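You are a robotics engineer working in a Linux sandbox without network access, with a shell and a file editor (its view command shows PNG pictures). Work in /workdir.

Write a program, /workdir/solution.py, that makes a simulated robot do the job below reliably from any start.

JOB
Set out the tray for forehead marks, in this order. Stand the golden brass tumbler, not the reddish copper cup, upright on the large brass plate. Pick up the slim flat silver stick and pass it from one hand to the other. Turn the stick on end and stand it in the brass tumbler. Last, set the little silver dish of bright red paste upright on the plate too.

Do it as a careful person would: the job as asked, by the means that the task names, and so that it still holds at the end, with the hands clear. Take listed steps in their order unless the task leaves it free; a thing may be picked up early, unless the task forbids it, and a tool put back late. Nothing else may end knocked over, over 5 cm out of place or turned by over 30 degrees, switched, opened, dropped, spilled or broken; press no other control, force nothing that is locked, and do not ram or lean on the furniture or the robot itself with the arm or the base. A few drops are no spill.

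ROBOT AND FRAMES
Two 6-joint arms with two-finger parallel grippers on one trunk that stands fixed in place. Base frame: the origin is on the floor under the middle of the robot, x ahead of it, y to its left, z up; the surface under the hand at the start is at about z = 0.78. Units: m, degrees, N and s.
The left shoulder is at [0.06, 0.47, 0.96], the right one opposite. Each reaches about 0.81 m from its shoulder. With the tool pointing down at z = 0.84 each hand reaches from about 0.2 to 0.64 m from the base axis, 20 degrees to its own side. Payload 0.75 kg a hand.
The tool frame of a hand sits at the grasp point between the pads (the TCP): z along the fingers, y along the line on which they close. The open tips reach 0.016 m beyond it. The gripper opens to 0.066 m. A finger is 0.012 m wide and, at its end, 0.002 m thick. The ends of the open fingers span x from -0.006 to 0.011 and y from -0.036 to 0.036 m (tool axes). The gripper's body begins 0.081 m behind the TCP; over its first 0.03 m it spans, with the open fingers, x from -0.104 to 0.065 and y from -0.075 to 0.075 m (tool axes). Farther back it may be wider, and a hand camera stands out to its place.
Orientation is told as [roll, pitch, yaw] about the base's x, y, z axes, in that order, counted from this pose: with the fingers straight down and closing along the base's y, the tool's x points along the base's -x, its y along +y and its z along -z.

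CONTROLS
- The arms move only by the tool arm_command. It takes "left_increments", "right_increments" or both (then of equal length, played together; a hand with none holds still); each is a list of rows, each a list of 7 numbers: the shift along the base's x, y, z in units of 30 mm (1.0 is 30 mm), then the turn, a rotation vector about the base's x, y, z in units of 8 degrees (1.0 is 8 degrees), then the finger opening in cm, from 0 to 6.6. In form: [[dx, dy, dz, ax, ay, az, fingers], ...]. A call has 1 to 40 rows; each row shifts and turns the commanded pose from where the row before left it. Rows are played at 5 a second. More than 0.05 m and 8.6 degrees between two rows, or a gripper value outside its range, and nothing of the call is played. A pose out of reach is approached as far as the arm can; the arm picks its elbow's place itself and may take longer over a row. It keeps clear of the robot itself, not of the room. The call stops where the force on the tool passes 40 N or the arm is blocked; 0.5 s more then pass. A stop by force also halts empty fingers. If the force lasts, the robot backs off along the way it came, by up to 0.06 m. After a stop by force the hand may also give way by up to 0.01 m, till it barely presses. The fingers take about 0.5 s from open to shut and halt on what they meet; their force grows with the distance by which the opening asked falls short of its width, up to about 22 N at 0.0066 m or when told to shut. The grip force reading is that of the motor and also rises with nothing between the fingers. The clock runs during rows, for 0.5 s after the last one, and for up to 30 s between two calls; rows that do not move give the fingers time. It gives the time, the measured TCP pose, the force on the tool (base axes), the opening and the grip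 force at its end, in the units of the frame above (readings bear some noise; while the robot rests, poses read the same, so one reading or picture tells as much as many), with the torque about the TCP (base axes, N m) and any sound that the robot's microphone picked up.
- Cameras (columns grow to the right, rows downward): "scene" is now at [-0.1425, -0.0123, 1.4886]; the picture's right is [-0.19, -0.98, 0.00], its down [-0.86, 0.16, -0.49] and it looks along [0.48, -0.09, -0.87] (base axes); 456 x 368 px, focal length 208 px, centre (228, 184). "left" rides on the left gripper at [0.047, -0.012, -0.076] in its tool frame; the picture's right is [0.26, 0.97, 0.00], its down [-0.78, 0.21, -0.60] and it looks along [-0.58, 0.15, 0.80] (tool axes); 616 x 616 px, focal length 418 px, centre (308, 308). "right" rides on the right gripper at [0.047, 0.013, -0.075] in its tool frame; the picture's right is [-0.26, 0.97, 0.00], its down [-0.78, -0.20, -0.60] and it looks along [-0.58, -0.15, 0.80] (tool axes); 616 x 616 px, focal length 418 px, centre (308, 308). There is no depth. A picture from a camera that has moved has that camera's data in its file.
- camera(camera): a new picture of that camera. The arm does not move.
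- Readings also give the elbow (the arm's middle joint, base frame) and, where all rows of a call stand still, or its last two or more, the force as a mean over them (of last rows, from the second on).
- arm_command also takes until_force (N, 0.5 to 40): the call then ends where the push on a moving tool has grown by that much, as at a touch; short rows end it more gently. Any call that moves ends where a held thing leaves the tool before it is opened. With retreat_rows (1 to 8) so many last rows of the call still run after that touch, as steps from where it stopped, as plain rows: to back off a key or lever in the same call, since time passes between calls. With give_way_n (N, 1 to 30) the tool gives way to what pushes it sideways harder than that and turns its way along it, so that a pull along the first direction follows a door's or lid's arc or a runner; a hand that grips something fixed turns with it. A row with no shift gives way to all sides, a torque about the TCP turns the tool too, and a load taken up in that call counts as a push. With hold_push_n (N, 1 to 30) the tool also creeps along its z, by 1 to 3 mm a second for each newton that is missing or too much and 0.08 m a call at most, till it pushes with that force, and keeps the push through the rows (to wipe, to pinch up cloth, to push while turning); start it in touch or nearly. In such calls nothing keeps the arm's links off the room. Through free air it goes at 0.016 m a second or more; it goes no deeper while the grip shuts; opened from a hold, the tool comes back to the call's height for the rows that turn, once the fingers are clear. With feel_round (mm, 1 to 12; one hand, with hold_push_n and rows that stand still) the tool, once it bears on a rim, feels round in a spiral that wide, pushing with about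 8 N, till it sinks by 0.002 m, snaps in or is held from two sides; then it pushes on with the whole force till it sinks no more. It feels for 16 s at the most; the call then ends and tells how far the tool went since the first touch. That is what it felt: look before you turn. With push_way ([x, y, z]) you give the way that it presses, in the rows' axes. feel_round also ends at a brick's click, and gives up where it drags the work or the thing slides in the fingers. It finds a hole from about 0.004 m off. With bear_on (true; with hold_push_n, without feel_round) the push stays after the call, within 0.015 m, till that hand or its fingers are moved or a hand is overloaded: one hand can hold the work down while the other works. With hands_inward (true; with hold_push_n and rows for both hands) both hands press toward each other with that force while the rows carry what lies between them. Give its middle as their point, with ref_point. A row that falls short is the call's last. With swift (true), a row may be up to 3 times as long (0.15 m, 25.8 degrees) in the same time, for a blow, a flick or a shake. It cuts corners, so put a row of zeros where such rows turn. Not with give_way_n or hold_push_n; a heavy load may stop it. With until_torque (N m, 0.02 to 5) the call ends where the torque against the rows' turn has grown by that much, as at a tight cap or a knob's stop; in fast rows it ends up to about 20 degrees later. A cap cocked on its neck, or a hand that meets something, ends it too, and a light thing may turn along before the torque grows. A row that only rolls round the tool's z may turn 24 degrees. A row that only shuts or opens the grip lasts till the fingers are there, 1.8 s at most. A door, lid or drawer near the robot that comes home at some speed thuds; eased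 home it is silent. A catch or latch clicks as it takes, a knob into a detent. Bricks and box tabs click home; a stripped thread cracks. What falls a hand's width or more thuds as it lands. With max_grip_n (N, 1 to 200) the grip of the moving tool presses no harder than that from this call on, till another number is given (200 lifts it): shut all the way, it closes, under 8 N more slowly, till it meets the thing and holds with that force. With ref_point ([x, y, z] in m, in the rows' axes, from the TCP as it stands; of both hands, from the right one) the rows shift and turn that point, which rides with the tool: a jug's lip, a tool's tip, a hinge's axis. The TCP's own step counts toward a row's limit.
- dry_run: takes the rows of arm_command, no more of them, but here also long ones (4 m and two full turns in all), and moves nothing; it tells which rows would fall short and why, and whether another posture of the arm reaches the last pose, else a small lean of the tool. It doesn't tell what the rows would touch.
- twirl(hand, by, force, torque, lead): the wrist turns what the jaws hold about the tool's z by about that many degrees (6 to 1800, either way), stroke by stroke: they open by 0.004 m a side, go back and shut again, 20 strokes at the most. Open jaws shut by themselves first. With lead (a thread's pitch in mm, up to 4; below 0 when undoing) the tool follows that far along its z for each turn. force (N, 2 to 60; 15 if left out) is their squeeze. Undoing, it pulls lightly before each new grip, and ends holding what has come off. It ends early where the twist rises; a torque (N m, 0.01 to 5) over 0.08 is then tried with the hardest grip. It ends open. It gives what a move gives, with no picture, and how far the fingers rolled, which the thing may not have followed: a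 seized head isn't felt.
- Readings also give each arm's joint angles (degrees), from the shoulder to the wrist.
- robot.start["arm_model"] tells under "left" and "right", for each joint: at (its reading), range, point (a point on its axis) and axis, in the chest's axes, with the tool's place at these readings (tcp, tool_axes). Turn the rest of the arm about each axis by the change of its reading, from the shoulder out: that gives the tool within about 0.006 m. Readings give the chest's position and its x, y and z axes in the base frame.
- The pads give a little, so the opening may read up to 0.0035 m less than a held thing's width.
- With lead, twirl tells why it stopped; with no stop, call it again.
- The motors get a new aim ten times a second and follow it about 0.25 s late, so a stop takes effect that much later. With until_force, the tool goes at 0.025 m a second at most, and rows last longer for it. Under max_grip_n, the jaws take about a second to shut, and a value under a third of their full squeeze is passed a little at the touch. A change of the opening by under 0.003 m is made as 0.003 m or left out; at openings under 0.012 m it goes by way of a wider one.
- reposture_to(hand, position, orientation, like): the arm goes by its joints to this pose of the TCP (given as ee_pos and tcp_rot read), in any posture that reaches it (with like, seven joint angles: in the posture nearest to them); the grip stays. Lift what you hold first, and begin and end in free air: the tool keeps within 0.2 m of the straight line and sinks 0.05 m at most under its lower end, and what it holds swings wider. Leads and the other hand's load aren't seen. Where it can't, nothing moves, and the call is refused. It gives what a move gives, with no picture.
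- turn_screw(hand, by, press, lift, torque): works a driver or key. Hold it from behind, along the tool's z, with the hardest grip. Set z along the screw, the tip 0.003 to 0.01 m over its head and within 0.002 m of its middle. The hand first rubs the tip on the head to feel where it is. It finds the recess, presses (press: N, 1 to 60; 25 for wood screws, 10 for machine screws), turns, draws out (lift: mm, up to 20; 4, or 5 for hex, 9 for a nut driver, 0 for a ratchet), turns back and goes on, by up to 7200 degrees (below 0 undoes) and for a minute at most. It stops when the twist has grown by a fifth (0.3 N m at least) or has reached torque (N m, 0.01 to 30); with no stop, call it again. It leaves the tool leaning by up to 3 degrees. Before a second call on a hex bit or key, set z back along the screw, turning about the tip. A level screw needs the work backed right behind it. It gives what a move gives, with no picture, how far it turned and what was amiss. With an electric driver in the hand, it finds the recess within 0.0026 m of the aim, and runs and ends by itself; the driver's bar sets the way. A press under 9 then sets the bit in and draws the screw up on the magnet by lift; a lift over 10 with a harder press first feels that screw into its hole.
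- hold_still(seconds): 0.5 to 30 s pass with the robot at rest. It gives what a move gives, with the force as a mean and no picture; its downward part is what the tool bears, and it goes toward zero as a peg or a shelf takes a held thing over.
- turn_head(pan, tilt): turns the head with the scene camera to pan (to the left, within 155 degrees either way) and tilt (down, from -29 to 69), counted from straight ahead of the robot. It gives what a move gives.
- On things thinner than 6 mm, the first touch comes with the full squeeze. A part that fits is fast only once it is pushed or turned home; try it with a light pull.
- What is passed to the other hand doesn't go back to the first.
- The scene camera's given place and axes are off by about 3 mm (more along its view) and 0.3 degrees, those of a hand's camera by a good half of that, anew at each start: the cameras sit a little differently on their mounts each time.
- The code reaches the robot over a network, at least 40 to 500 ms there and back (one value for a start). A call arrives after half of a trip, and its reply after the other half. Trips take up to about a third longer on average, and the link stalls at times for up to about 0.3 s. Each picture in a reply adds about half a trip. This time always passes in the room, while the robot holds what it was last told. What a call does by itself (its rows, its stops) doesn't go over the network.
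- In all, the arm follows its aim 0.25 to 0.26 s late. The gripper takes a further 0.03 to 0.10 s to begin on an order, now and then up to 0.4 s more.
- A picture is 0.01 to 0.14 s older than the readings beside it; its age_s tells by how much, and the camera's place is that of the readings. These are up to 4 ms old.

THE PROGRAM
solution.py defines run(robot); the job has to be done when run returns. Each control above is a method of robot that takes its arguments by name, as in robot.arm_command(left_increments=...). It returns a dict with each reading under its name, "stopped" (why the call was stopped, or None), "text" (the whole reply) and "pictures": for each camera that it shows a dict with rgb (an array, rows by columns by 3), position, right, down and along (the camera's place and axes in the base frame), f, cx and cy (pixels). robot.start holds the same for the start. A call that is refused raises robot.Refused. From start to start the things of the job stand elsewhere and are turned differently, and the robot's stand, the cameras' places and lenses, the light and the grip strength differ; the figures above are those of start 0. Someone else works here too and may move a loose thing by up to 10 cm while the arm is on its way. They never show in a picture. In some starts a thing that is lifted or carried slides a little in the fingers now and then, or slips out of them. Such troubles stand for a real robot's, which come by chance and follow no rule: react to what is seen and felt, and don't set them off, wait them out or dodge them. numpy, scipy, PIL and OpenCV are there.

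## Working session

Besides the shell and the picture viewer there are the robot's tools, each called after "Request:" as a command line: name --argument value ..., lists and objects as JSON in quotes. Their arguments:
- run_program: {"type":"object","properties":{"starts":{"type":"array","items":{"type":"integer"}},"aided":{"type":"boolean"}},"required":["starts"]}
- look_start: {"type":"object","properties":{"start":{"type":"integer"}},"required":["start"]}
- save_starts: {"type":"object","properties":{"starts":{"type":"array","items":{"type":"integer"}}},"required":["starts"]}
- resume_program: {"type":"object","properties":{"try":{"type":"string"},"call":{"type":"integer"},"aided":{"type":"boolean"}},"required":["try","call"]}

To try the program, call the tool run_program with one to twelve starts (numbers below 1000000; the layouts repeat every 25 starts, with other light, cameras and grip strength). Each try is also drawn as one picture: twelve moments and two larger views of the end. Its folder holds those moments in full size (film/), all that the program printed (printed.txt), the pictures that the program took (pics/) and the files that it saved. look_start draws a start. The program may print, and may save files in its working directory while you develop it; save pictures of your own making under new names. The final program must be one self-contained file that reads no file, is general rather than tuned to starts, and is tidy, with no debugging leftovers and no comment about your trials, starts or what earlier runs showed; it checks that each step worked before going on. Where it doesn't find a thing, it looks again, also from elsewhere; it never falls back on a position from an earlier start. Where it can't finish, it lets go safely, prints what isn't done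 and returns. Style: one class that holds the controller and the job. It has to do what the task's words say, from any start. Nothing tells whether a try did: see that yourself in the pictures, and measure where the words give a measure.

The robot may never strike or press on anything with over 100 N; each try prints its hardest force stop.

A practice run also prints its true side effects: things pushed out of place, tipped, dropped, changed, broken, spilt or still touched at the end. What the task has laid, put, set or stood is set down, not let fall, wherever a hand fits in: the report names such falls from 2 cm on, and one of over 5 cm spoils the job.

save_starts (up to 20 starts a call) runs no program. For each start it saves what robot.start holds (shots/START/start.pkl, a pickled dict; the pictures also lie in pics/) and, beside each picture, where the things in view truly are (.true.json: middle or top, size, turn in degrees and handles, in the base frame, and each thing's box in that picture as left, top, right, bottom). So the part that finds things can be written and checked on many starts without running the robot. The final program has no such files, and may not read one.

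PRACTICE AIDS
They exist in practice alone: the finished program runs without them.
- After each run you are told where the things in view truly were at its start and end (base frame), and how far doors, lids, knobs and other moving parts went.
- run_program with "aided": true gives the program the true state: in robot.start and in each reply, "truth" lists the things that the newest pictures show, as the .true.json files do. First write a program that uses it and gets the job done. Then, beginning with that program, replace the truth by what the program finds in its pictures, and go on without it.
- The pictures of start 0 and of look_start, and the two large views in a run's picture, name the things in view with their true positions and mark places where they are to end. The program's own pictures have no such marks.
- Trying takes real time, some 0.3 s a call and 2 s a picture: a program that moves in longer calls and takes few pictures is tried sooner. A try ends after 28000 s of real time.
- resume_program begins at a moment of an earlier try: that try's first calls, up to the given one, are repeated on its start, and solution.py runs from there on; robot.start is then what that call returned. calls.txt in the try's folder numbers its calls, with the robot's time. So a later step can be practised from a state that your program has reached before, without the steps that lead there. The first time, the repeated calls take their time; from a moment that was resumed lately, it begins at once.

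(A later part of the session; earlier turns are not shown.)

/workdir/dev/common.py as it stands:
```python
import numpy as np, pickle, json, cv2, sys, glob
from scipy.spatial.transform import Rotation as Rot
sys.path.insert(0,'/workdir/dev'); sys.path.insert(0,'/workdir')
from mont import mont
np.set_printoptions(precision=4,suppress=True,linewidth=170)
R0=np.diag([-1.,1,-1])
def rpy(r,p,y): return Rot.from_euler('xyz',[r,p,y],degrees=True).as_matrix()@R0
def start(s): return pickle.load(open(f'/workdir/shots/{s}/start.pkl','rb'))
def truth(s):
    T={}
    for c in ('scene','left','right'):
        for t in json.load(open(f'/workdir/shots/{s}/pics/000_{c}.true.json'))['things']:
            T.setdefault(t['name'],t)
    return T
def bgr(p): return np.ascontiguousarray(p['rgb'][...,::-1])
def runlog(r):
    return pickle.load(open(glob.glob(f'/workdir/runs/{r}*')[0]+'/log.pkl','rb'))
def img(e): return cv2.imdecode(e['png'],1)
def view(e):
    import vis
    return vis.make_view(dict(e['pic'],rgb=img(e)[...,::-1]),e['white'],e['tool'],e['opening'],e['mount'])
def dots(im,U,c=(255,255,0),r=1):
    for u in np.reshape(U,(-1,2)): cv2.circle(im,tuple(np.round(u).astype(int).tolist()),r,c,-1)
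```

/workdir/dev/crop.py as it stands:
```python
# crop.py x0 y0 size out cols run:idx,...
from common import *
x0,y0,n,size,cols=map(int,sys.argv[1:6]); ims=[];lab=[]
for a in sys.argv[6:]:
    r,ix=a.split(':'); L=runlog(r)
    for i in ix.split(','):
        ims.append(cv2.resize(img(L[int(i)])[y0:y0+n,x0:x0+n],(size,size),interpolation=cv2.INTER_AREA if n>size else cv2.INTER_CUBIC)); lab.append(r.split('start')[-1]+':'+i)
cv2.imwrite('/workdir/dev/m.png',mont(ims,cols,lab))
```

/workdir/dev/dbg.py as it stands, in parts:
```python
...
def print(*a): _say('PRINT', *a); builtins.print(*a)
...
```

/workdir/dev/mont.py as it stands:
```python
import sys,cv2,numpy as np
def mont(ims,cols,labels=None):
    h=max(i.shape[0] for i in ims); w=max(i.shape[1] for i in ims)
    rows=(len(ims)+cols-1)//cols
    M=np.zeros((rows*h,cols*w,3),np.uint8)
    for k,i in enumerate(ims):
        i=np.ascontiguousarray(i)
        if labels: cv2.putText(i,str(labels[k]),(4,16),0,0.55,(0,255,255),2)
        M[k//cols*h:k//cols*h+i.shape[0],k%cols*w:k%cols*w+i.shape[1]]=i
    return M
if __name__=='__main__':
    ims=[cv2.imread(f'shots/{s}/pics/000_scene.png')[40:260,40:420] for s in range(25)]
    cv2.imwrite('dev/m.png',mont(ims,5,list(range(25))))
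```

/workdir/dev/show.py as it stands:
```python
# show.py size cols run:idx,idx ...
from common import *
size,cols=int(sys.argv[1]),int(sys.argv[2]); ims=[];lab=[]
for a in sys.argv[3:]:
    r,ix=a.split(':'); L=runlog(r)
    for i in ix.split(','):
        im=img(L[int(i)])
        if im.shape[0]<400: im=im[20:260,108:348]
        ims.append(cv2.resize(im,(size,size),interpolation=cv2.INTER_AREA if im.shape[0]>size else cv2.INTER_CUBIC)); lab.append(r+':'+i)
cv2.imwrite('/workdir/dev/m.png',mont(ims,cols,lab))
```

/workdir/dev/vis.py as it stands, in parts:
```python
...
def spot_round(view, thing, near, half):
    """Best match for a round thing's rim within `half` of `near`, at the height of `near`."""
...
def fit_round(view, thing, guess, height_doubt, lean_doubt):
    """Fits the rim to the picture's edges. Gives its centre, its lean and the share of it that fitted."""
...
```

Request:
run_program --starts '[0,1,3,4,5,7,8,9,10,11,12,13]' --aided true

```text
start 0: the program ran to its end; ended at 333 s after 213 calls; force stops 0; side effects: none; picture: runs/008_start0/film.png
truly, at the start (base frame, m): brass tumbler middle [0.329, 0.238, 0.826], turned -179.0 degrees; brass offering plate middle [0.319, 0.026, 0.792], turned 175.0 degrees; silver tilak stick middle [0.406, -0.168, 0.784], turned 171.0 degrees; kumkum paste dish middle [0.433, -0.273, 0.786], turned -27.0 degrees; steel water jug middle [0.55, 0.12, 0.843], turned -90.0 degrees; soap paste dish middle [0.51, 0.222, 0.787], turned -90.0 degrees; copper cup middle [0.54, 0.0, 0.818], turned -90.0 degrees; white tube rack middle [0.517, 0.425, 0.9], turned -88.0 degrees; sponge middle [0.55, -0.18, 0.796]; shallow white basket middle [0.517, 0.425, 0.953], turned -88.0 degrees
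truly, at the end (base frame, m): brass tumbler middle [0.281, 0.049, 0.831], turned 167.0 degrees; brass offering plate middle [0.319, 0.026, 0.792], turned 175.0 degrees; silver tilak stick middle [0.273, 0.057, 0.842], turned -51.0 degrees; kumkum paste dish middle [0.351, 0.001, 0.791], turned -31.0 degrees; white tube rack middle [0.517, 0.425, 0.9], turned -88.0 degrees; shallow white basket middle [0.517, 0.425, 0.953], turned -88.0 degrees; soap paste dish middle [0.51, 0.222, 0.787], turned -90.0 degrees; steel water jug middle [0.55, 0.12, 0.843], turned -90.0 degrees; sponge middle [0.55, -0.18, 0.796]
truly, parts that move: casket lid turns from 0 (shut) to 105 (open) degrees: -0 at the start, -0 to -0 on the way, -0 at the end
Setback: stopped in row 17 (left hand): the held thing left the tool; the commanded pose is now the measured one

start 1: the program ran to its end; ended at 296 s after 190 calls; force stops 0; side effects: none; picture: runs/008_start1/film.png
truly, at the start (base frame, m): brass tumbler middle [0.305, 0.34, 0.826], turned 152.0 degrees; brass offering plate middle [0.4, 0.05, 0.792], turned -90.0 degrees; silver tilak stick middle [0.391, -0.229, 0.784], turned -172.0 degrees; kumkum paste dish middle [0.497, -0.153, 0.786], turned -72.0 degrees; white tube rack middle [0.568, 0.475, 0.9], turned -88.0 degrees; shallow white basket middle [0.568, 0.475, 0.953], turned -88.0 degrees; steel water jug middle [0.6, 0.17, 0.843], turned -90.0 degrees; soap paste dish middle [0.56, 0.272, 0.787], turned -90.0 degrees; copper cup middle [0.59, 0.05, 0.818], turned -90.0 degrees; sponge middle [0.6, -0.13, 0.796]; alcove light switch rocker middle [0.74, 0.231, 1.263], turned to 7.0 degrees (shut -7.0, open 7.0)
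truly, at the end (base frame, m): brass tumbler middle [0.37, 0.075, 0.831], turned 151.0 degrees; brass offering plate middle [0.4, 0.049, 0.792], turned -90.0 degrees; silver tilak stick middle [0.363, 0.084, 0.842], turned -46.0 degrees; kumkum paste dish middle [0.436, 0.028, 0.791], turned -93.0 degrees; white tube rack middle [0.568, 0.475, 0.9], turned -88.0 degrees; shallow white basket middle [0.568, 0.475, 0.953], turned -88.0 degrees; soap paste dish middle [0.56, 0.272, 0.787], turned -90.0 degrees; steel water jug middle [0.6, 0.17, 0.843], turned -90.0 degrees
truly, parts that move: alcove light switch rocker turns from -7 (shut) to 7 (open) degrees: 7 at the start, 7 to 7 on the way, 7 at the end; top right drawer unit drawer slides from 0 (shut) to 470 (open) mm: 0 at the start, 0 to 0 on the way, 0 at the end; second right drawer unit drawer slides from 0 (shut) to 470 (open) mm: 0 at the start, 0 to 0 on the way, 0 at the end; casket lid turns from 0 (shut) to 105 (open) degrees: -0 at the start, -0 to -0 on the way, -0 at the end
Setback: the stick is not where it was

start 3: the program ran to its end; ended at 312 s after 196 calls; force stops 0; side effects: none; picture: runs/008_start3/film.png
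truly, at the start (base frame, m): brass tumbler middle [0.378, 0.205, 0.826], turned 84.0 degrees; brass offering plate middle [0.304, 0.03, 0.792], turned 6.0 degrees; silver tilak stick middle [0.229, -0.199, 0.784], turned 90.0 degrees; kumkum paste dish middle [0.398, -0.164, 0.786], turned 157.0 degrees; steel water jug middle [0.55, 0.17, 0.843], turned -90.0 degrees; copper cup middle [0.54, 0.05, 0.818], turned -90.0 degrees; soap paste dish middle [0.51, 0.272, 0.787], turned -90.0 degrees; white tube rack middle [0.518, 0.475, 0.9], turned -88.0 degrees; shallow white basket middle [0.518, 0.475, 0.953], turned -88.0 degrees; sponge middle [0.55, -0.13, 0.796]
truly, at the end (base frame, m): brass tumbler middle [0.293, 0.066, 0.831], turned 81.0 degrees; brass offering plate middle [0.304, 0.03, 0.792], turned 6.0 degrees; silver tilak stick middle [0.286, 0.077, 0.842], turned -63.0 degrees; kumkum paste dish middle [0.313, -0.011, 0.791], turned 118.0 degrees; white tube rack middle [0.518, 0.475, 0.9], turned -88.0 degrees; shallow white basket middle [0.518, 0.475, 0.953], turned -88.0 degrees; soap paste dish middle [0.51, 0.272, 0.787], turned -90.0 degrees; steel water jug middle [0.55, 0.17, 0.843], turned -90.0 degrees; sponge middle [0.55, -0.13, 0.796]; copper cup middle [0.54, 0.05, 0.818], turned -90.0 degrees
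truly, parts that move: casket lid turns from 0 (shut) to 105 (open) degrees: -0 at the start, -0 to -0 on the way, -0 at the end

start 4: the program ran to its end; ended at 288 s after 192 calls; force stops 0; side effects: none; picture: runs/008_start4/film.png
truly, at the start (base frame, m): brass tumbler middle [0.387, 0.193, 0.826], turned 105.0 degrees; brass offering plate middle [0.4, 0.0, 0.792], turned -90.0 degrees; silver tilak stick middle [0.317, -0.25, 0.784], turned -8.0 degrees; kumkum paste dish middle [0.467, -0.192, 0.786], turned 27.0 degrees; steel water jug middle [0.6, 0.12, 0.843], turned -90.0 degrees; soap paste dish middle [0.56, 0.222, 0.787], turned -90.0 degrees; copper cup middle [0.59, 0.0, 0.818], turned -90.0 degrees; white tube rack middle [0.567, 0.425, 0.9], turned -88.0 degrees; sponge middle [0.6, -0.18, 0.796]; shallow white basket middle [0.567, 0.425, 0.953], turned -88.0 degrees
truly, at the end (base frame, m): brass tumbler middle [0.374, 0.034, 0.831], turned 104.0 degrees; brass offering plate middle [0.4, 0.0, 0.792], turned -90.0 degrees; silver tilak stick middle [0.358, 0.036, 0.842], turned -35.0 degrees; kumkum paste dish middle [0.431, -0.033, 0.791], turned 6.0 degrees; white tube rack middle [0.567, 0.425, 0.9], turned -88.0 degrees; shallow white basket middle [0.567, 0.425, 0.953], turned -88.0 degrees; soap paste dish middle [0.56, 0.222, 0.787], turned -90.0 degrees; steel water jug middle [0.6, 0.12, 0.843], turned -90.0 degrees; sponge middle [0.6, -0.18, 0.796]
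truly, parts that move: top right drawer unit drawer slides from 0 (shut) to 470 (open) mm: 0 at the start, 0 to 0 on the way, 0 at the end; casket lid turns from 0 (shut) to 105 (open) degrees: -0 at the start, -0 to -0 on the way, -0 at the end; second right drawer unit drawer slides from 0 (shut) to 470 (open) mm: 0 at the start, 0 to 0 on the way, 0 at the end

start 5: the program ran to its end; ended at 262 s after 204 calls; force stops 0; side effects: none; picture: runs/008_start5/film.png
truly, at the start (base frame, m): brass tumbler middle [0.412, 0.273, 0.826], turned 53.0 degrees; brass offering plate middle [0.343, 0.058, 0.792], turned 85.0 degrees; silver tilak stick middle [0.313, -0.12, 0.784], turned -22.0 degrees; kumkum paste dish middle [0.472, -0.228, 0.786], turned -95.0 degrees; white tube rack middle [0.568, 0.425, 0.9], turned -88.0 degrees; soap paste dish middle [0.56, 0.222, 0.787], turned -90.0 degrees; steel water jug middle [0.6, 0.12, 0.843], turned -90.0 degrees; shallow white basket middle [0.568, 0.425, 0.953], turned -88.0 degrees; copper cup middle [0.59, 0.0, 0.818], turned -90.0 degrees; sponge middle [0.6, -0.18, 0.796]
truly, at the end (base frame, m): brass tumbler middle [0.323, 0.092, 0.831], turned 52.0 degrees; brass offering plate middle [0.343, 0.058, 0.792], turned 85.0 degrees; silver tilak stick middle [0.315, 0.104, 0.842], turned -56.0 degrees; kumkum paste dish middle [0.368, 0.02, 0.791], turned -127.0 degrees; white tube rack middle [0.568, 0.425, 0.9], turned -88.0 degrees; shallow white basket middle [0.568, 0.425, 0.953], turned -88.0 degrees; soap paste dish middle [0.56, 0.222, 0.787], turned -90.0 degrees; steel water jug middle [0.6, 0.12, 0.843], turned -90.0 degrees; sponge middle [0.6, -0.18, 0.796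]
truly, parts that move: top right drawer unit drawer slides from 0 (shut) to 470 (open) mm: 0 at the start, 0 to 0 on the way, 0 at the end; casket lid turns from 0 (shut) to 105 (open) degrees: -0 at the start, -0 to -0 on the way, -0 at the end; second right drawer unit drawer slides from 0 (shut) to 470 (open) mm: 0 at the start, 0 to 0 on the way, 0 at the end

start 7: the program ran to its end; ended at 316 s after 194 calls; force stops 0; side effects: none; picture: runs/008_start7/film.png
truly, at the start (base frame, m): brass tumbler middle [0.343, 0.147, 0.826], turned -170.0 degrees; brass offering plate middle [0.395, -0.04, 0.792], turned -179.0 degrees; silver tilak stick middle [0.312, -0.239, 0.784], turned 105.0 degrees; kumkum paste dish middle [0.49, -0.287, 0.786], turned 58.0 degrees; steel water jug middle [0.6, 0.07, 0.843], turned -90.0 degrees; soap paste dish middle [0.56, 0.172, 0.787], turned -90.0 degrees; copper cup middle [0.59, -0.05, 0.818], turned -90.0 degrees; white tube rack middle [0.568, 0.375, 0.9], turned -88.0 degrees; sponge middle [0.6, -0.23, 0.796]; shallow white basket middle [0.568, 0.375, 0.953], turned -88.0 degrees
truly, at the end (base frame, m): brass tumbler middle [0.379, -0.008, 0.831], turned -168.0 degrees; brass offering plate middle [0.396, -0.041, 0.792], turned -179.0 degrees; silver tilak stick middle [0.372, 0.001, 0.842], turned -59.0 degrees; kumkum paste dish middle [0.415, -0.077, 0.791], turned 20.0 degrees; white tube rack middle [0.568, 0.375, 0.9], turned -88.0 degrees; shallow white basket middle [0.568, 0.375, 0.953], turned -88.0 degrees; soap paste dish middle [0.56, 0.172, 0.787], turned -90.0 degrees; sponge middle [0.6, -0.23, 0.796]
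truly, parts that move: top right drawer unit drawer slides from 0 (shut) to 470 (open) mm: 0 at the start, 0 to 0 on the way, 0 at the end; second right drawer unit drawer slides from 0 (shut) to 470 (open) mm: 0 at the start, 0 to 0 on the way, 0 at the end; casket lid turns from 0 (shut) to 105 (open) degrees: -0 at the start, -0 to -0 on the way, -0 at the end

start 8: the program ran to its end; ended at 299 s after 199 calls; force stops 0; side effects: none; picture: runs/008_start8/film.png
truly, at the start (base frame, m): brass tumbler middle [0.357, 0.193, 0.826], turned 77.0 degrees; brass offering plate middle [0.368, 0.015, 0.792], turned 177.0 degrees; silver tilak stick middle [0.34, -0.192, 0.784], turned -29.0 degrees; kumkum paste dish middle [0.491, -0.204, 0.786], turned 97.0 degrees; steel water jug middle [0.6, 0.12, 0.843], turned -90.0 degrees; soap paste dish middle [0.56, 0.222, 0.787], turned -90.0 degrees; white tube rack middle [0.567, 0.425, 0.9], turned -88.0 degrees
truly, at the end (base frame, m): brass tumbler middle [0.358, 0.048, 0.831], turned 82.0 degrees; brass offering plate middle [0.368, 0.014, 0.792], turned 177.0 degrees; silver tilak stick middle [0.349, 0.058, 0.842], turned -59.0 degrees; kumkum paste dish middle [0.378, -0.029, 0.791], turned 48.0 degrees; white tube rack middle [0.567, 0.425, 0.9], turned -88.0 degrees; shallow white basket middle [0.567, 0.425, 0.953], turned -88.0 degrees; soap paste dish middle [0.56, 0.222, 0.787], turned -90.0 degrees; steel water jug middle [0.6, 0.12, 0.843], turned -90.0 degrees; sponge middle [0.6, -0.18, 0.796]
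truly, parts that move: top right drawer unit drawer slides from 0 (shut) to 470 (open) mm: 0 at the start, 0 to 0 on the way, 0 at the end; second right drawer unit drawer slides from 0 (shut) to 470 (open) mm: 0 at the start, 0 to 0 on the way, 0 at the end; casket lid turns from 0 (shut) to 105 (open) degrees: -0 at the start, -0 to -0 on the way, -0 at the end

start 9: the program ran to its end; ended at 300 s after 192 calls; force stops 0; side effects: none; picture: runs/008_start9/film.png
truly, at the start (base frame, m): brass tumbler middle [0.459, 0.359, 0.826], turned 94.0 degrees; brass offering plate middle [0.45, 0.05, 0.792], turned -90.0 degrees; silver tilak stick middle [0.458, -0.186, 0.784], turned 115.0 degrees; kumkum paste dish middle [0.538, -0.176, 0.786], turned 105.0 degrees; steel water jug middle [0.65, 0.17, 0.843], turned -90.0 degrees; soap paste dish middle [0.61, 0.272, 0.787], turned -90.0 degrees; copper cup middle [0.64, 0.05, 0.818], turned -90.0 degrees
truly, at the end (base frame, m): brass tumbler middle [0.425, 0.074, 0.831], turned 93.0 degrees; brass offering plate middle [0.45, 0.047, 0.792], turned -92.0 degrees; silver tilak stick middle [0.418, 0.082, 0.841], turned -42.0 degrees; kumkum paste dish middle [0.477, 0.008, 0.791], turned 77.0 degrees; white tube rack middle [0.617, 0.475, 0.9], turned -88.0 degrees; shallow white basket middle [0.617, 0.475, 0.953], turned -88.0 degrees; soap paste dish middle [0.61, 0.272, 0.787], turned -90.0 degrees
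truly, parts that move: top right drawer unit drawer slides from 0 (shut) to 470 (open) mm: 0 at the start, 0 to 0 on the way, 0 at the end; second right drawer unit drawer slides from 0 (shut) to 470 (open) mm: 0 at the start, 0 to 0 on the way, 0 at the end; casket lid turns from 0 (shut) to 105 (open) degrees: -0 at the start, -0 to -0 on the way, -0 at the end

start 10: the program ran to its end; ended at 336 s after 190 calls; force stops 0; side effects: none; picture: runs/008_start10/film.png
truly, at the start (base frame, m): brass tumbler middle [0.361, 0.217, 0.826], turned 109.0 degrees; brass offering plate middle [0.345, 0.009, 0.792], turned 167.0 degrees; silver tilak stick middle [0.315, -0.206, 0.784], turned 85.0 degrees; kumkum paste dish middle [0.486, -0.237, 0.786], turned -23.0 degrees; steel water jug middle [0.6, 0.12, 0.843], turned -90.0 degrees; sponge middle [0.6, -0.18, 0.796]; copper cup middle [0.59, 0.0, 0.818], turned -90.0 degrees; soap paste dish middle [0.56, 0.222, 0.787], turned -90.0 degrees; white tube rack middle [0.567, 0.425, 0.9], turned -88.0 degrees
truly, at the end (base frame, m): brass tumbler middle [0.319, 0.037, 0.831], turned 110.0 degrees; brass offering plate middle [0.345, 0.009, 0.792], turned 167.0 degrees; silver tilak stick middle [0.311, 0.044, 0.841], turned -48.0 degrees; kumkum paste dish middle [0.378, -0.02, 0.791], turned -56.0 degrees; white tube rack middle [0.567, 0.425, 0.9], turned -88.0 degrees; shallow white basket middle [0.567, 0.425, 0.953], turned -88.0 degrees; soap paste dish middle [0.56, 0.222, 0.787], turned -90.0 degrees; sponge middle [0.6, -0.18, 0.796]; steel water jug middle [0.6, 0.12, 0.843], turned -90.0 degrees
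truly, parts that move: top right drawer unit drawer slides from 0 (shut) to 470 (open) mm: 0 at the start, 0 to 0 on the way, 0 at the end; casket lid turns from 0 (shut) to 105 (open) degrees: -0 at the start, -0 to -0 on the way, -0 at the end
Setback: the tumbler is not where it was

start 11: the program ran to its end; ended at 313 s after 204 calls; force stops 0; side effects: none; picture: runs/008_start11/film.png
truly, at the start (base frame, m): brass tumbler middle [0.291, 0.128, 0.826], turned 122.0 degrees; brass offering plate middle [0.4, -0.05, 0.792], turned -90.0 degrees; silver tilak stick middle [0.369, -0.289, 0.784], turned 100.0 degrees; kumkum paste dish middle [0.478, -0.32, 0.786], turned -110.0 degrees; sponge middle [0.6, -0.23, 0.796]; copper cup middle [0.59, -0.05, 0.818], turned -90.0 degrees; steel water jug middle [0.6, 0.07, 0.843], turned -90.0 degrees; soap paste dish middle [0.56, 0.172, 0.787], turned -90.0 degrees; white tube rack middle [0.568, 0.375, 0.9], turned -88.0 degrees; shallow white basket middle [0.568, 0.375, 0.953], turned -88.0 degrees
truly, at the end (base frame, m): brass tumbler middle [0.381, -0.02, 0.831], turned 121.0 degrees; brass offering plate middle [0.4, -0.05, 0.792], turned -90.0 degrees; silver tilak stick middle [0.383, -0.009, 0.842], turned -100.0 degrees; kumkum paste dish middle [0.415, -0.093, 0.791], turned -130.0 degrees; white tube rack middle [0.568, 0.375, 0.9], turned -88.0 degrees; shallow white basket middle [0.568, 0.375, 0.953], turned -88.0 degrees; soap paste dish middle [0.56, 0.172, 0.787], turned -90.0 degrees; sponge middle [0.6, -0.23, 0.796]; steel water jug middle [0.6, 0.07, 0.843], turned -90.0 degrees
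truly, parts that move: top right drawer unit drawer slides from 0 (shut) to 470 (open) mm: 0 at the start, 0 to 0 on the way, 0 at the end; second right drawer unit drawer slides from 0 (shut) to 470 (open) mm: 0 at the start, 0 to 0 on the way, 0 at the end; casket lid turns from 0 (shut) to 105 (open) degrees: -0 at the start, -0 to -0 on the way, -0 at the end

start 12: the program ran to its end; ended at 272 s after 212 calls; force stops 0; side effects: none; picture: runs/008_start12/film.png
truly, at the start (base frame, m): brass tumbler middle [0.423, 0.182, 0.826], turned -133.0 degrees; brass offering plate middle [0.4, 0.0, 0.792], turned -90.0 degrees; silver tilak stick middle [0.309, -0.227, 0.784], turned -78.0 degrees; kumkum paste dish middle [0.433, -0.195, 0.786], turned 169.0 degrees; steel water jug middle [0.6, 0.12, 0.843], turned -90.0 degrees; copper cup middle [0.59, 0.0, 0.818], turned -90.0 degrees; sponge middle [0.6, -0.18, 0.796]; soap paste dish middle [0.56, 0.222, 0.787], turned -90.0 degrees
truly, at the end (base frame, m): brass tumbler middle [0.377, 0.031, 0.831], turned -157.0 degrees; brass offering plate middle [0.4, 0.0, 0.792], turned -90.0 degrees; silver tilak stick middle [0.372, 0.041, 0.842], turned -79.0 degrees; kumkum paste dish middle [0.437, -0.034, 0.791], turned 161.0 degrees; white tube rack middle [0.568, 0.425, 0.9], turned -88.0 degrees; shallow white basket middle [0.568, 0.425, 0.953], turned -88.0 degrees; soap paste dish middle [0.56, 0.222, 0.787], turned -90.0 degrees; steel water jug middle [0.6, 0.12, 0.843], turned -90.0 degrees; sponge middle [0.6, -0.18, 0.796]
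truly, parts that move: top right drawer unit drawer slides from 0 (shut) to 470 (open) mm: 0 at the start, 0 to 0 on the way, 0 at the end; casket lid turns from 0 (shut) to 105 (open) degrees: -0 at the start, -0 to -0 on the way, -0 at the end; second right drawer unit drawer slides from 0 (shut) to 470 (open) mm: 0 at the start, 0 to 0 on the way, 0 at the end; alcove light switch rocker turns from -7 (shut) to 7 (open) degrees: 7 at the start, 7 to 7 on the way, 7 at the end

start 13: the program ran to its end; ended at 297 s after 206 calls; force stops 1, the hardest at 40 N; side effects: none; picture: runs/008_start13/film.png
truly, at the start (base frame, m): brass tumbler middle [0.474, 0.239, 0.826], turned 11.0 degrees; brass offering plate middle [0.45, 0.0, 0.792], turned -90.0 degrees; silver tilak stick middle [0.514, -0.151, 0.784], turned 168.0 degrees; kumkum paste dish middle [0.502, -0.213, 0.786], turned -100.0 degrees; white tube rack middle [0.618, 0.425, 0.9], turned -88.0 degrees; shallow white basket middle [0.618, 0.425, 0.953], turned -88.0 degrees; steel water jug middle [0.65, 0.12, 0.843], turned -90.0 degrees; copper cup middle [0.64, 0.0, 0.818], turned -90.0 degrees; soap paste dish middle [0.61, 0.222, 0.787], turned -90.0 degrees
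truly, at the end (base frame, m): brass tumbler middle [0.418, 0.031, 0.831], turned 18.0 degrees; brass offering plate middle [0.447, -0.001, 0.792], turned -91.0 degrees; silver tilak stick middle [0.427, 0.017, 0.842], turned 144.0 degrees; kumkum paste dish middle [0.489, -0.032, 0.791], turned -106.0 degrees; copper cup middle [0.64, 0.0, 0.818], turned -90.0 degrees; sponge middle [0.65, -0.18, 0.796]; steel water jug middle [0.65, 0.12, 0.843], turned -90.0 degrees; top right drawer unit drawer middle [0.543, 0.048, 0.659], slid to 0.0 (shut 0.0, open 0.47); soap paste dish middle [0.61, 0.222, 0.787], turned -90.0 degrees; white tube rack middle [0.618, 0.425, 0.9], turned -88.0 degrees; shallow white basket middle [0.618, 0.425, 0.953], turned -88.0 degrees; casket lid middle [0.849, 0.11, 0.825], turned to -0.0 degrees (shut 0.0, open 105.0); wooden shell casket middle [0.85, 0.11, 0.8], turned -90.0 degrees; tea towel middle [0.9, -0.129, 0.783], its own corners [[0.733, -0.014, 0.781], [0.735, -0.019, 0.783], [0.742, -0.018, 0.784], [0.746, -0.018, 0.786]], 27% lying open; second right drawer unit drawer middle [0.543, 0.048, 0.527], slid to 0.0 (shut 0.0, open 0.47)
truly, parts that move: top right drawer unit drawer slides from 0 (shut) to 470 (open) mm: 0 at the start, 0 to 0 on the way, 0 at the end; casket lid turns from 0 (shut) to 105 (open) degrees: -0 at the start, -0 to -0 on the way, -0 at the end; second right drawer unit drawer slides from 0 (shut) to 470 (open) mm: 0 at the start, 0 to 0 on the way, 0 at the end
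0.02)
    ~~~~~~~~~^^^^^^^^^^^^^^^^^^^^^^^^^^^^^^^^^^^^^^^^^^^^^^^^^^^^^^^^^^^^^^^^^^
  File "solution.py", line 436, in move
    self.play(hand, [*steps, np.zeros(6)])
    ~~~~~~~~~^^^^^^^^^^^^^^^^^^^^^^^^^^^^^
  File "solution.py", line 795, in w
    try: _play(self, hand, steps, *a, **k)
         ~~~~~^^^^^^^^^^^^^^^^^^^^^^^^^^^^
  File "solution.py", line 418, in play
    raise Setback(self.readings["stopped"])
<run_path>.Setback: stopped in row 3 (right hand): the force on the tool passed its limit at 40 N (the readings are from after the stop); the commanded pose is now the measured one
```

```bash
cd /workdir/runs; grep -v "^ *File\|^    [a-z~]" 008_start13/dbg.txt | tail -22 | cut -c1-190; echo; grep -B8 -A6 "PRINT" 008_start0/dbg.txt | cut -c1-200
```

```text
#189 275 r touch_down<set_on_plate 2 [ 0.   0.  -1.7] -> [491.6 -29.7 817.1] w53.1 g 19.8 F [-4.0, -4.1, 3.6] 
#190 276 r touch_down<set_on_plate 2 [ 0.   0.  -1.7] -> [491.6 -29.6 815.7] w53.1 g 19.7 F [-1.4, -1.9, 3.7] 
#191 278 r touch_down<set_on_plate 2 [ 0.   0.  -1.7] -> [491.4 -30.1 813.1] w53.1 g 19.7 F [-6.7, -6.5, 3.9] 
#192 279 r touch_down<set_on_plate 2 [ 0.   0.  -1.7] -> [491.9 -29.2 812.9] w53.1 g 19.6 F [1.7, 0.6, 5.0] 
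#193 280 r touch_down<set_on_plate 2 [ 0.   0.  -1.7] -> [492.2 -29.2 811.5] w53.1 g 19.5 F [5.6, 4.2, 5.4] 
#194 281 r touch_down<set_on_plate 2 [ 0.   0.  -1.7] -> [492.  -29.  810.4] w53.1 g 19.6 F [5.4, 4.4, 5.4] 
#195 282 r touch_down<set_on_plate 2 [ 0.   0.  -1.7] -> [491.5 -29.9 805.7] w53.1 g 19.4 F [-6.6, -6.6, 3.3] 
#196 283 r touch_down<set_on_plate 2 [ 0.   0.  -1.7] -> [491.8 -29.6 805.4] w53.1 g 19.1 F [-0.7, -0.4, 4.6] 
#197 284 r touch_down<set_on_plate 2 [ 0.   0.  -1.7] -> [491.8 -28.9 804. ] w53.1 g 19.9 F [13.0, 8.9, 6.3] 
#198 285 r touch_down<set_on_plate 2 [ 0.   0.  -1.7] -> [491.8 -28.9 803.9] w53.1 g 19.4 F [1.4, 0.8, 6.8] 
#199 286 r touch_down<set_on_plate 2 [ 0.   0.  -1.7] -> [492.  -28.8 803.8] w53.1 g 19.7 F [14.8, 10.1, 9.0] 
#200 287 r touch_down<set_on_plate 1 [0.  0.  6.2] -> [491.7 -29.  803.9] w53.1 g 19.7 F [-11.9, -9.0, 2.3] 
#201 289 r grip<withdraw 4 [0. 0. 0.] -> [491.1 -29.8 803.9] w66.0 g 0.1 F [-12.6, -10.9, 2.5] 
#202 291 r move<withdraw 9 [  3.3 -23.6  65.8] -> [491.  -53.7 845.3] w66.0 g 0.1 F [15.5, 13.2, -6.1] 
#203 293 r move<withdraw 4 [ 3.4  0.3 24.4] -> [493.7 -53.8 866.1] w66.0 g 0.1 F [-4.1, -2.1, -9.6] 
  PIC 38 right set_on_plate<place_dish
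#205 295 r move<park 6 [ -0.2  -0.2 100. ] -> [500.3 -49.1 984.3] w66.0 g 0.0 F [15.2, 12.7, 5.8] 
#206 297 r move<park 3 [ -6.8  -4.9 -18.2] -> [493.1 -54.6 960.7] w66.0 g 0.1 F [-28.2, -21.6, -8.2] stopped in row 3 (right hand): the force on the tool passed its limit at 40 N (the readin
PRINT 0.02)
         ~~~~~^^^^^^^^^^^^^^^^^^^^^^^^^^^^
<run_path>.Setback: stopped in row 3 (right hand): the force on the tool passed its limit at 40 N (the readings are from after the stop); the commanded pose is now the measured one


  PIC 7 left close_in<place_tumbler
      spot_round tumbler ([0.3288 0.2369 0.8778], 1.496)
      fit_round tumbler {centre=[0.3283 0.2366 0.8768] lean=[ 0.0398 -0.0623] support=0.958 shown=1.000}
#16 26 l move<place_tumbler 6 [  2.9  -5.2 -27.2] -> [331.5 233.1 874.3] w66.0 g 0.0 F [3.4, 0.0, 6.8] 
#17 28 l grip<take 4 [0. 0. 0.] -> [331.3 233.2 873.9] w58.5 g 21.7 F [-0.6, 2.3, 5.8] 
#18 30 l move<take 6 [ 0. -0. 36.] -> [326.  236.5 893. ] w58.5 g 22.5 F [0.5, 0.0, -12.4] 
#19 31 l move<take 4 [ 5.3 -3.3 16.9] -> [331.1 232.8 909.6] w58.0 g 22.4 F [1.7, -2.4, -9.7] 
#20 36 l move<set_on_plate 19 [ -47.4 -185.9   -5.7] -> [288.6  49.2 915.8] w46.0 g 0.1 F [1.2, -2.4, 1.5] stopped in row 17 (left hand): the held thing left the tool; the commanded pose is now the me
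PRINT Setback: stopped in row 17 (left hand): the held thing left the tool; the commanded pose is now the measured one
#21 37 l move<park 4 [ 0.5 -0.3 50.4] -> [288.9  50.7 950.8] w46.0 g 0.1 F [-0.5, -1.3, -9.3] 
#22 41 l move<park 13 [-15.9 219.3 105.2] -> [ 276.6  262.9 1072.2] w66.0 g 0.0 F [10.0, -11.4, 5.2] 
  PIC 8 scene find<place_tumbler
      spot_round plate ([0.3102 0.0255 0.8025], 0.821)
      fit_round plate {centre=[0.3162 0.0215 0.8004] lean=[0.0005 0.0023] support=0.979 shown=1.000}
#24 45 l move<survey_plate 14 [ -16.6 -143.1 -106. ] -> [257.8 124.3 974.8] w66.0 g 0.1 F [-0.2, -0.6, 5.8] 
```

```bash
cd /workdir/runs; grep -B9 -A2 "PRINT" 008_start10/dbg.txt | cut -c1-200; echo; grep -B7 "PRINT" 008_start1/dbg.txt | cut -c1-200
```

```text
#7 15 l move<park 13 [ -5.9 157.3  51.1] -> [ 276.8  265.6 1067.5] w65.9 g 0.0 F [9.4, -10.1, 4.0] 
  PIC 4 scene find<place_tumbler
      spot_round tumbler ([0.3511 0.2149 0.872 ], 1.405)
      fit_round tumbler {centre=[0.3601 0.2215 0.8711] lean=[-0.0006  0.0013] support=1.000 shown=1.000}
#9 19 l move<close_in 13 [  66.9  -17.5 -110.1] -> [338.9 251.3 966.2] w65.9 g 0.1 F [-0.6, -0.3, 6.1] 
#10 20 l move<close_in 3 [ 12.4 -15.5 -20.9] -> [350.1 239.6 941. ] w65.9 g 0.0 F [-10.5, 9.0, -0.3] 
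  PIC 5 left close_in<place_tumbler
      spot_round tumbler ([0.3785 0.3111 0.8711], 0.903)
      fit_round tumbler {centre=[0.379  0.3095 0.8712] lean=[-0.     -0.0012] support=0.281 shown=0.406}
PRINT Setback: the tumbler is not where it was
#12 23 l move<park 4 [-0.2  0.  50. ] -> [351.2 237.7 978.6] w65.9 g 0.0 F [2.0, -0.6, -10.1] 
#13 27 l move<park 13 [-78.2  32.3  77.4] -> [ 276.2  268.4 1060.2] w65.9 g 0.0 F [2.3, -0.8, -8.5] 

      spot_stick  {score=0.512 head=[ 0.4388 -0.2297  0.784 ] heading=4}
#44 72 r move<pick_stick 16 [ 107.1  -31.  -158.6] -> [ 367.1 -231.2  892.4] w50.2 g 0.0 F [-3.0, -0.2, 5.2] 
  PIC 14 right pick_stick<place_stick
      spot_stick  {score=0.566 head=[ 0.4405 -0.2255  0.784 ] heading=4}
#46 78 r move<pick_stick 7 [ 21.1   2.  -67.4] -> [ 385.  -231.5  822.6] w30.0 g 0.0 F [-9.7, -6.7, 3.7] 
  PIC 15 right pick_stick<place_stick
      spot_stick  {score=0.019 head=[ 0.4249 -0.2241  0.784 ] heading=4}
PRINT Setback: the stick is not where it was
```

```bash
cd /workdir/dev; cat > held.py <<'E'
# held.py run : how the carried thing sits in the fingers
from common import *
import vis,re
for d in sorted(glob.glob('/workdir/runs/'+sys.argv[1]+'*'),key=lambda s:int(s.split('start')[-1])):
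    L=pickle.load(open(d+'/log.pkl','rb')); txt=open(d+'/dbg.txt').read()
    for thing,hand,name in ((vis.TUMBLER,'left','place_tumbler'),(vis.DISH,'right','place_dish')):
        if len(sys.argv)>2 and thing.name!=sys.argv[2]: continue
        for i,e in enumerate(L):
            if e['camera']==hand and e['who']=='set_on_plate<'+name and e['opening']<0.063:
                v=view(e); tips=v.tcp+v.tool@[.003,0,.016]
                g=tips-v.tool[:,2]*(0.02 if thing is vis.TUMBLER else .007)
                g,sc=vis.spot_round(v,thing,g,.02)
                f=vis.fit_round(v,thing,g,.01,.1)
                w=re.findall(r'%s (?:grip<take|move<take|move<set_on_plate).* w([\d.]+)'%hand[0],txt)
                print(d.split('start')[-1],i,thing.name,'sc%.2f'%sc,'in hand',np.round((f.centre-tips)@v.tool*1e3,1),'lean',np.round(np.degrees(f.lean),1),'sup%.2f'%f.support,'w',*[x for x in w if float(x)>40][:7])
E
python3 held.py 008
```

```text
0 15 tumbler sc1.50 in hand [  0.6  -0.5 -20. ] lean [-3.  -3.6] sup0.67 w 58.5 58.5 58.0 46.0 57.8 57.8 57.3
0 42 dish sc0.99 in hand [ 0.1  1.2 -6.1] lean [-0.9 -0.2] sup0.75 w 56.5 56.5 56.5 56.5 56.5 56.5 56.5
1 10 tumbler sc1.41 in hand [  6.5   0.4 -24.6] lean [-3.4 -0.4] sup0.42 w 58.1 58.1 58.1 58.1 58.1 58.1
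1 40 dish sc0.97 in hand [-4.3 -0.1 -4.6] lean [-3.1  3.5] sup0.77 w 54.0 54.0 54.0 54.0 54.0 54.0
3 9 tumbler sc1.30 in hand [ -3.6   1.7 -22.7] lean [ 4.9 -4.5] sup0.52 w 55.7 55.7 55.7 54.5 54.5 54.5 54.5
3 39 dish sc0.99 in hand [ 1.1  0.1 -6.5] lean [0.9 3.1] sup0.81 w 56.5 56.5 56.5 56.5 56.5 56.5 56.5
4 9 tumbler sc1.48 in hand [  6.3   1.8 -24.7] lean [-6.4 -0.1] sup0.42 w 57.9 57.9 57.9 57.9 57.9 57.9 57.9
4 36 dish sc0.99 in hand [-0.8 -0.1 -5.1] lean [-0.6 -0.4] sup0.82 w 56.5 56.5 56.5 56.5 56.5 56.5 56.5
5 9 tumbler sc1.46 in hand [ 10.2   1.2 -25.6] lean [-6.7  1.1] sup0.43 w 55.4 55.4 55.4 55.4 55.4 55.4 55.4
5 37 dish sc0.99 in hand [-1.4 -1.4 -4.6] lean [-2.   3.9] sup0.71 w 53.0 53.0 53.0 53.0 53.0 53.0 53.0
7 10 tumbler sc1.45 in hand [  0.9  -0.4 -18.7] lean [-1.3 -1. ] sup0.49 w 55.4 55.4 55.4 55.4 55.4 55.4
7 37 dish sc0.98 in hand [-4.8  0.2 -6.8] lean [-3.   5.6] sup0.73 w 55.7 53.9 53.9 53.9 53.9 53.9
8 9 tumbler sc1.48 in hand [  0.3  -0.4 -20.7] lean [-1.1 -0.6] sup0.65 w 56.6 56.3 56.3 56.3 56.3 56.3 56.3
8 36 dish sc0.99 in hand [-2.  -0.2 -7.5] lean [-1.8  0.7] sup0.73 w 53.0 53.0 53.0 53.0 53.0 53.0 53.0
9 9 tumbler sc1.35 in hand [  5.5   0.1 -24.3] lean [-3.4 -0. ] sup0.54 w 55.4 55.4 55.4 55.4 55.4 55.4 55.4
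9 36 dish sc0.98 in hand [ 1.2 -0.3 -9.3] lean [-1.  -4.7] sup0.62 w 53.8 53.8 53.8 53.8 53.8 53.8
10 13 tumbler sc1.46 in hand [ -0.8  -0.6 -19.1] lean [ 1.  -1.9] sup0.59 w 58.1 58.1 58.1 58.1 58.1 58.1 58.1
10 39 dish sc0.99 in hand [-1.7 -0.2 -3.2] lean [0.2 1.2] sup0.77 w 53.6 53.6 53.6 53.6 53.6 53.6
11 10 tumbler sc1.42 in hand [  7.3  -0.4 -24.7] lean [-6.9  1.3] sup0.52 w 55.6 55.6 55.6 55.6 55.6 55.6 55.6
11 38 dish sc0.98 in hand [-1.3  0.3 -6.1] lean [-4.1  3.9] sup0.70 w 52.8 52.8 52.8 52.8 52.8 52.8 52.8
12 9 tumbler sc1.43 in hand [  4.6  -1.3 -22.9] lean [-3.9 -1.8] sup0.44 w 55.7 55.7 55.7 55.7 55.7 55.7 55.7
12 37 dish sc0.98 in hand [-0.1 -0.6 -5.3] lean [-4.4  3.6] sup0.75 w 52.9 52.9 52.9 52.9 52.9 52.9 52.9
13 9 tumbler sc1.43 in hand [  8.8  -2.8 -25.3] lean [-3.5 -2.5] sup0.49 w 57.9 57.9 57.9 57.9 57.9 57.9 57.9
13 37 dish sc0.99 in hand [ 0.6  0.3 -7.6] lean [-3.3  1.4] sup0.71 w 53.1 53.1 53.1 53.1 53.1 53.1 53.1
```

```bash
cd /workdir/dev; python3 show.py 330 4 008_start0:15,16 008_start5:9,10 008_start13:9 008_start8:9 008_start0:42,43
```

```text
(no output)
```

View /workdir/dev/m.png

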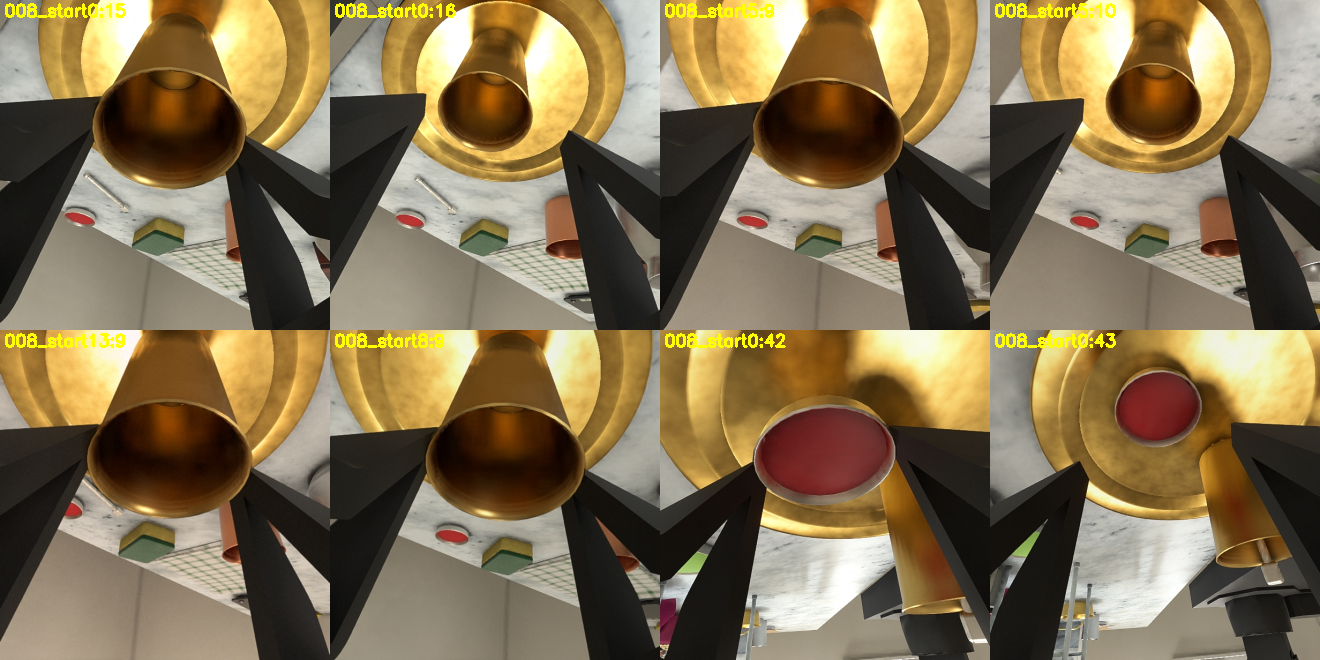

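```bash
cd /workdir/dev; cat > idx.py <<'E'
# idx.py run who which : index args for pictures taken by `who` (which: -1 last, 0 first, a all)
import sys,glob,re
out=[]
for d in sorted(glob.glob('/workdir/runs/'+sys.argv[1]+'*'),key=lambda s:int(s.split('start')[-1])):
    ix=re.findall(r'PIC (\d+) \w+ '+sys.argv[2],open(d+'/dbg.txt').read())
    if ix: out.append(d.split('/')[-1]+':'+(','.join(ix) if sys.argv[3]=='a' else ix[int(sys.argv[3])]))
print(*out)
E
sed -i "s#glob.glob(f'/workdir/runs/{r}\*')\[0\]#sorted(glob.glob(f'/workdir/runs/{r}*'))[0]#" common.py
python3 crop.py 130 20 360 220 6 $(python3 idx.py 008 stand_stick -1)
```

```text
(no output)
```

View /workdir/dev/m.png

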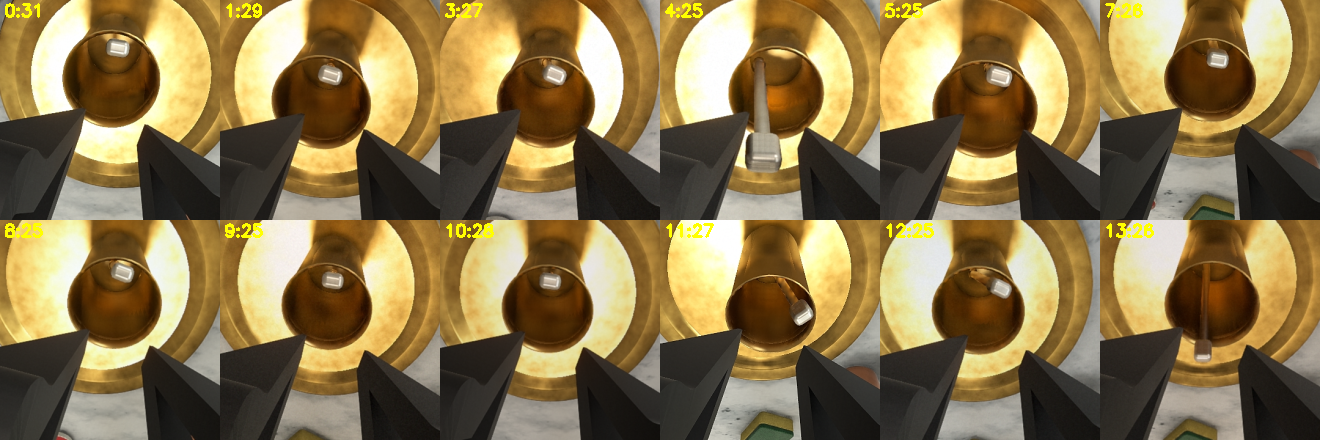

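```bash
cd /workdir/dev; grep -n "stand_stick\|withdraw\|spot_tip" ../runs/008_start4/dbg.txt | grep -v "touch_down<stand_stick 2" | sed -n 4,40p | cut -c1-170; python3 show.py 400 3 008_start4:23,24,25
```

```text
109:#82 132 r grip<withdraw 4 [0. 0. 0.] -> [ 367.4 -178.4  898.2] w29.6 g 0.2 F [1.1, 0.3, 1.3] 
110:#83 135 r move<withdraw 9 [ 10.9 -41.7  55.2] -> [ 376.3 -220.1  940. ] w29.6 g 0.2 F [0.8, 2.7, -9.6] 
113:#86 143 l move<stand_stick 5 [-0.1 -0.  76.6] -> [ 346.6 -145.3  962.4] w9.9 g 24.9 F [-0.7, 1.6, -9.2] 
114:#87 144 l move<stand_stick 3 [-0.8 -0.6 29.8] -> [ 348.5 -148.9  992.5] w9.9 g 24.5 F [-0.8, 2.4, -8.6] 
115:#88 149 l move<stand_stick 17 [ 24.3 202.   17.4] -> [ 370.3   51.1 1026.9] w9.6 g 25.6 F [-4.0, 4.6, -8.6] 
116:#89 150 l move<stand_stick 3 [  2.5   2.  -17. ] -> [ 372.6   53.2 1017.8] w9.6 g 24.9 F [10.2, -15.4, 7.0] 
117:#90 151 l move<stand_stick 2 [ 0.2 -0.1 -7.9] -> [ 372.6   53.1 1015.1] w9.6 g 25.2 F [2.3, -4.4, 3.4] 
118:#91 152 l move<stand_stick 2 [ 0.2  0.  -5.2] -> [ 373.1   54.  1014.4] w9.6 g 25.2 F [1.0, -2.3, 4.5] 
119:  PIC 21 left stand_stick<place_stick
120:      spot_tip  {tip=[0.392  0.0439 0.9129] score=0.928}
123:#93 154 l move<stand_stick 4 [-30.  -14.2   2.1] -> [ 344.4   40.  1002.9] w9.6 g 25.3 F [12.5, -18.7, 5.1] 
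124:#94 156 l move<stand_stick 3 [-1.3 -0.2 13.6] -> [ 343.4   40.  1008.6] w9.6 g 25.2 F [-0.1, 2.3, -8.5] 
125:#95 157 l move<stand_stick 2 [-0.3 -0.2  7.9] -> [ 343.3   39.4 1019.9] w9.6 g 24.8 F [11.3, -17.0, 4.7] 
126:  PIC 22 left stand_stick<place_stick
127:      spot_tip  {tip=[0.3631 0.0305 0.9186] score=0.872}
130:#97 159 l move<stand_stick 5 [  0.9  -4.1 -20. ] -> [ 344.6   36.5 1006.1] w9.6 g 25.0 F [8.7, -14.3, 3.6] 
131:#98 160 l move<stand_stick 2 [-0.4 -1.2 -6.2] -> [ 343.7   37.2 1005.9] w9.6 g 24.4 F [-4.7, 7.6, -4.2] 
132:#99 161 l move<stand_stick 2 [ 0.5 -1.9 -6. ] -> [ 342.7   36.3 1004.7] w9.6 g 25.1 F [-10.5, 16.1, -4.5] 
133:#100 162 l move<stand_stick 2 [ 1.5 -1.  -4.8] -> [343.5  33.6 999.4] w9.6 g 24.8 F [-13.2, 19.4, -7.6] 
151:  PIC 23 left stand_stick<place_stick
152:#119 185 l move<stand_stick 8 [ 10.5  -0.9 -45.3] -> [357.7  28.5 929.4] w9.4 g 25.4 F [0.7, -2.4, 5.7] 
176:  PIC 24 left stand_stick<place_stick
177:#144 213 l grip<withdraw 4 [0. 0. 0.] -> [364.7  24.4 889.1] w22.6 g 0.0 F [-1.9, 2.9, 3.3] 
178:#145 216 l move<withdraw 9 [-4.4  5.8 69.6] -> [360.6  31.2 933.5] w22.6 g 0.0 F [-0.9, 1.0, -8.4] 
179:#146 217 l move<withdraw 4 [-0.3 -1.  25.2] -> [361.4  30.5 960.1] w22.6 g 0.0 F [1.6, -2.0, -6.0] 
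180:  PIC 25 left stand_stick<place_stick
238:#187 278 r grip<withdraw 4 [0. 0. 0.] -> [432.2 -37.2 809.2] w65.9 g 0.0 F [-4.6, -4.8, 0.8] 
239:#188 280 r move<withdraw 9 [ -0.8 -24.   65.8] -> [429.6 -60.4 857.5] w65.9 g 0.0 F [15.7, 15.1, -6.0] 
```

View /workdir/dev/m.png

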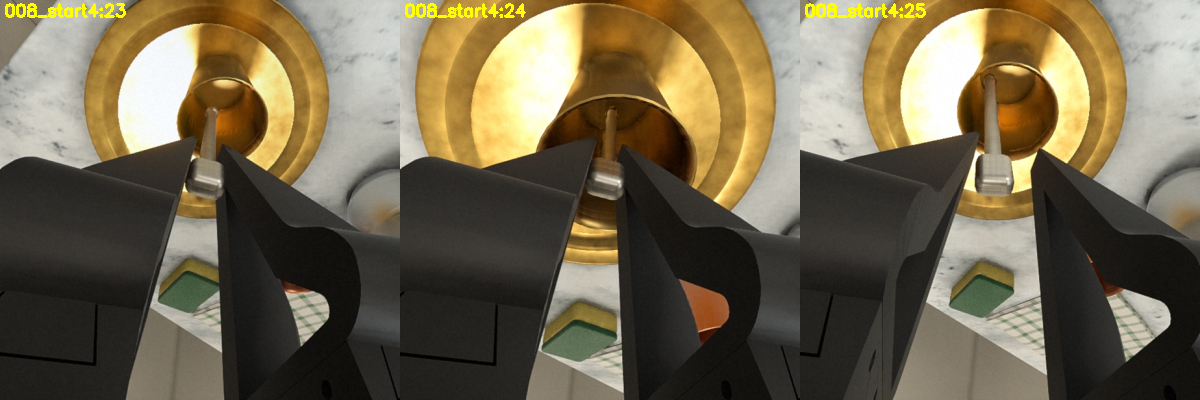

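```bash
cd /workdir/dev; python3 crop.py 220 150 180 420 3 008_start4:24,25 008_start8:24; grep -h "l grip<pass_stick" ../runs/008*/dbg.txt ../runs/007*/dbg.txt| grep -o "w[0-9.]* " | tr -d '\n'; echo; sed -n 181,186p ../runs/008_start4/dbg.txt | cut -c1-150
```

```text
w11.1 w11.0 w11.0 w10.9 w11.1 w11.2 w11.0 w10.1 w10.8 w11.0 w11.0 w10.9 w11.0 w11.0 w11.0 w11.0 w11.0 w10.8 w10.8 w10.8 w11.0 w11.0 w11.0 w11.0 w11.0 w11.0 w11.0 w11.0 w10.9 w10.9 
#148 219 l move<park 4 [-0.   0.1 50. ] -> [ 362.4   28.3 1017.4] w65.9 g 0.0 F [-6.0, 9.9, -9.5] 
#149 222 l move<park 12 [-89.4 241.7  38.6] -> [ 275.3  265.8 1071.1] w65.9 g 0.1 F [9.5, -9.7, 4.8] 
  PIC 26 scene find<<genexpr>
      spot_round plate ([0.4082 0.0092 0.8025], 0.821)
      fit_round plate {centre=[0.4067 0.0048 0.802 ] lean=[0.001  0.0009] support=0.938 shown=1.000}
  PIC 27 scene find<<genexpr>
```

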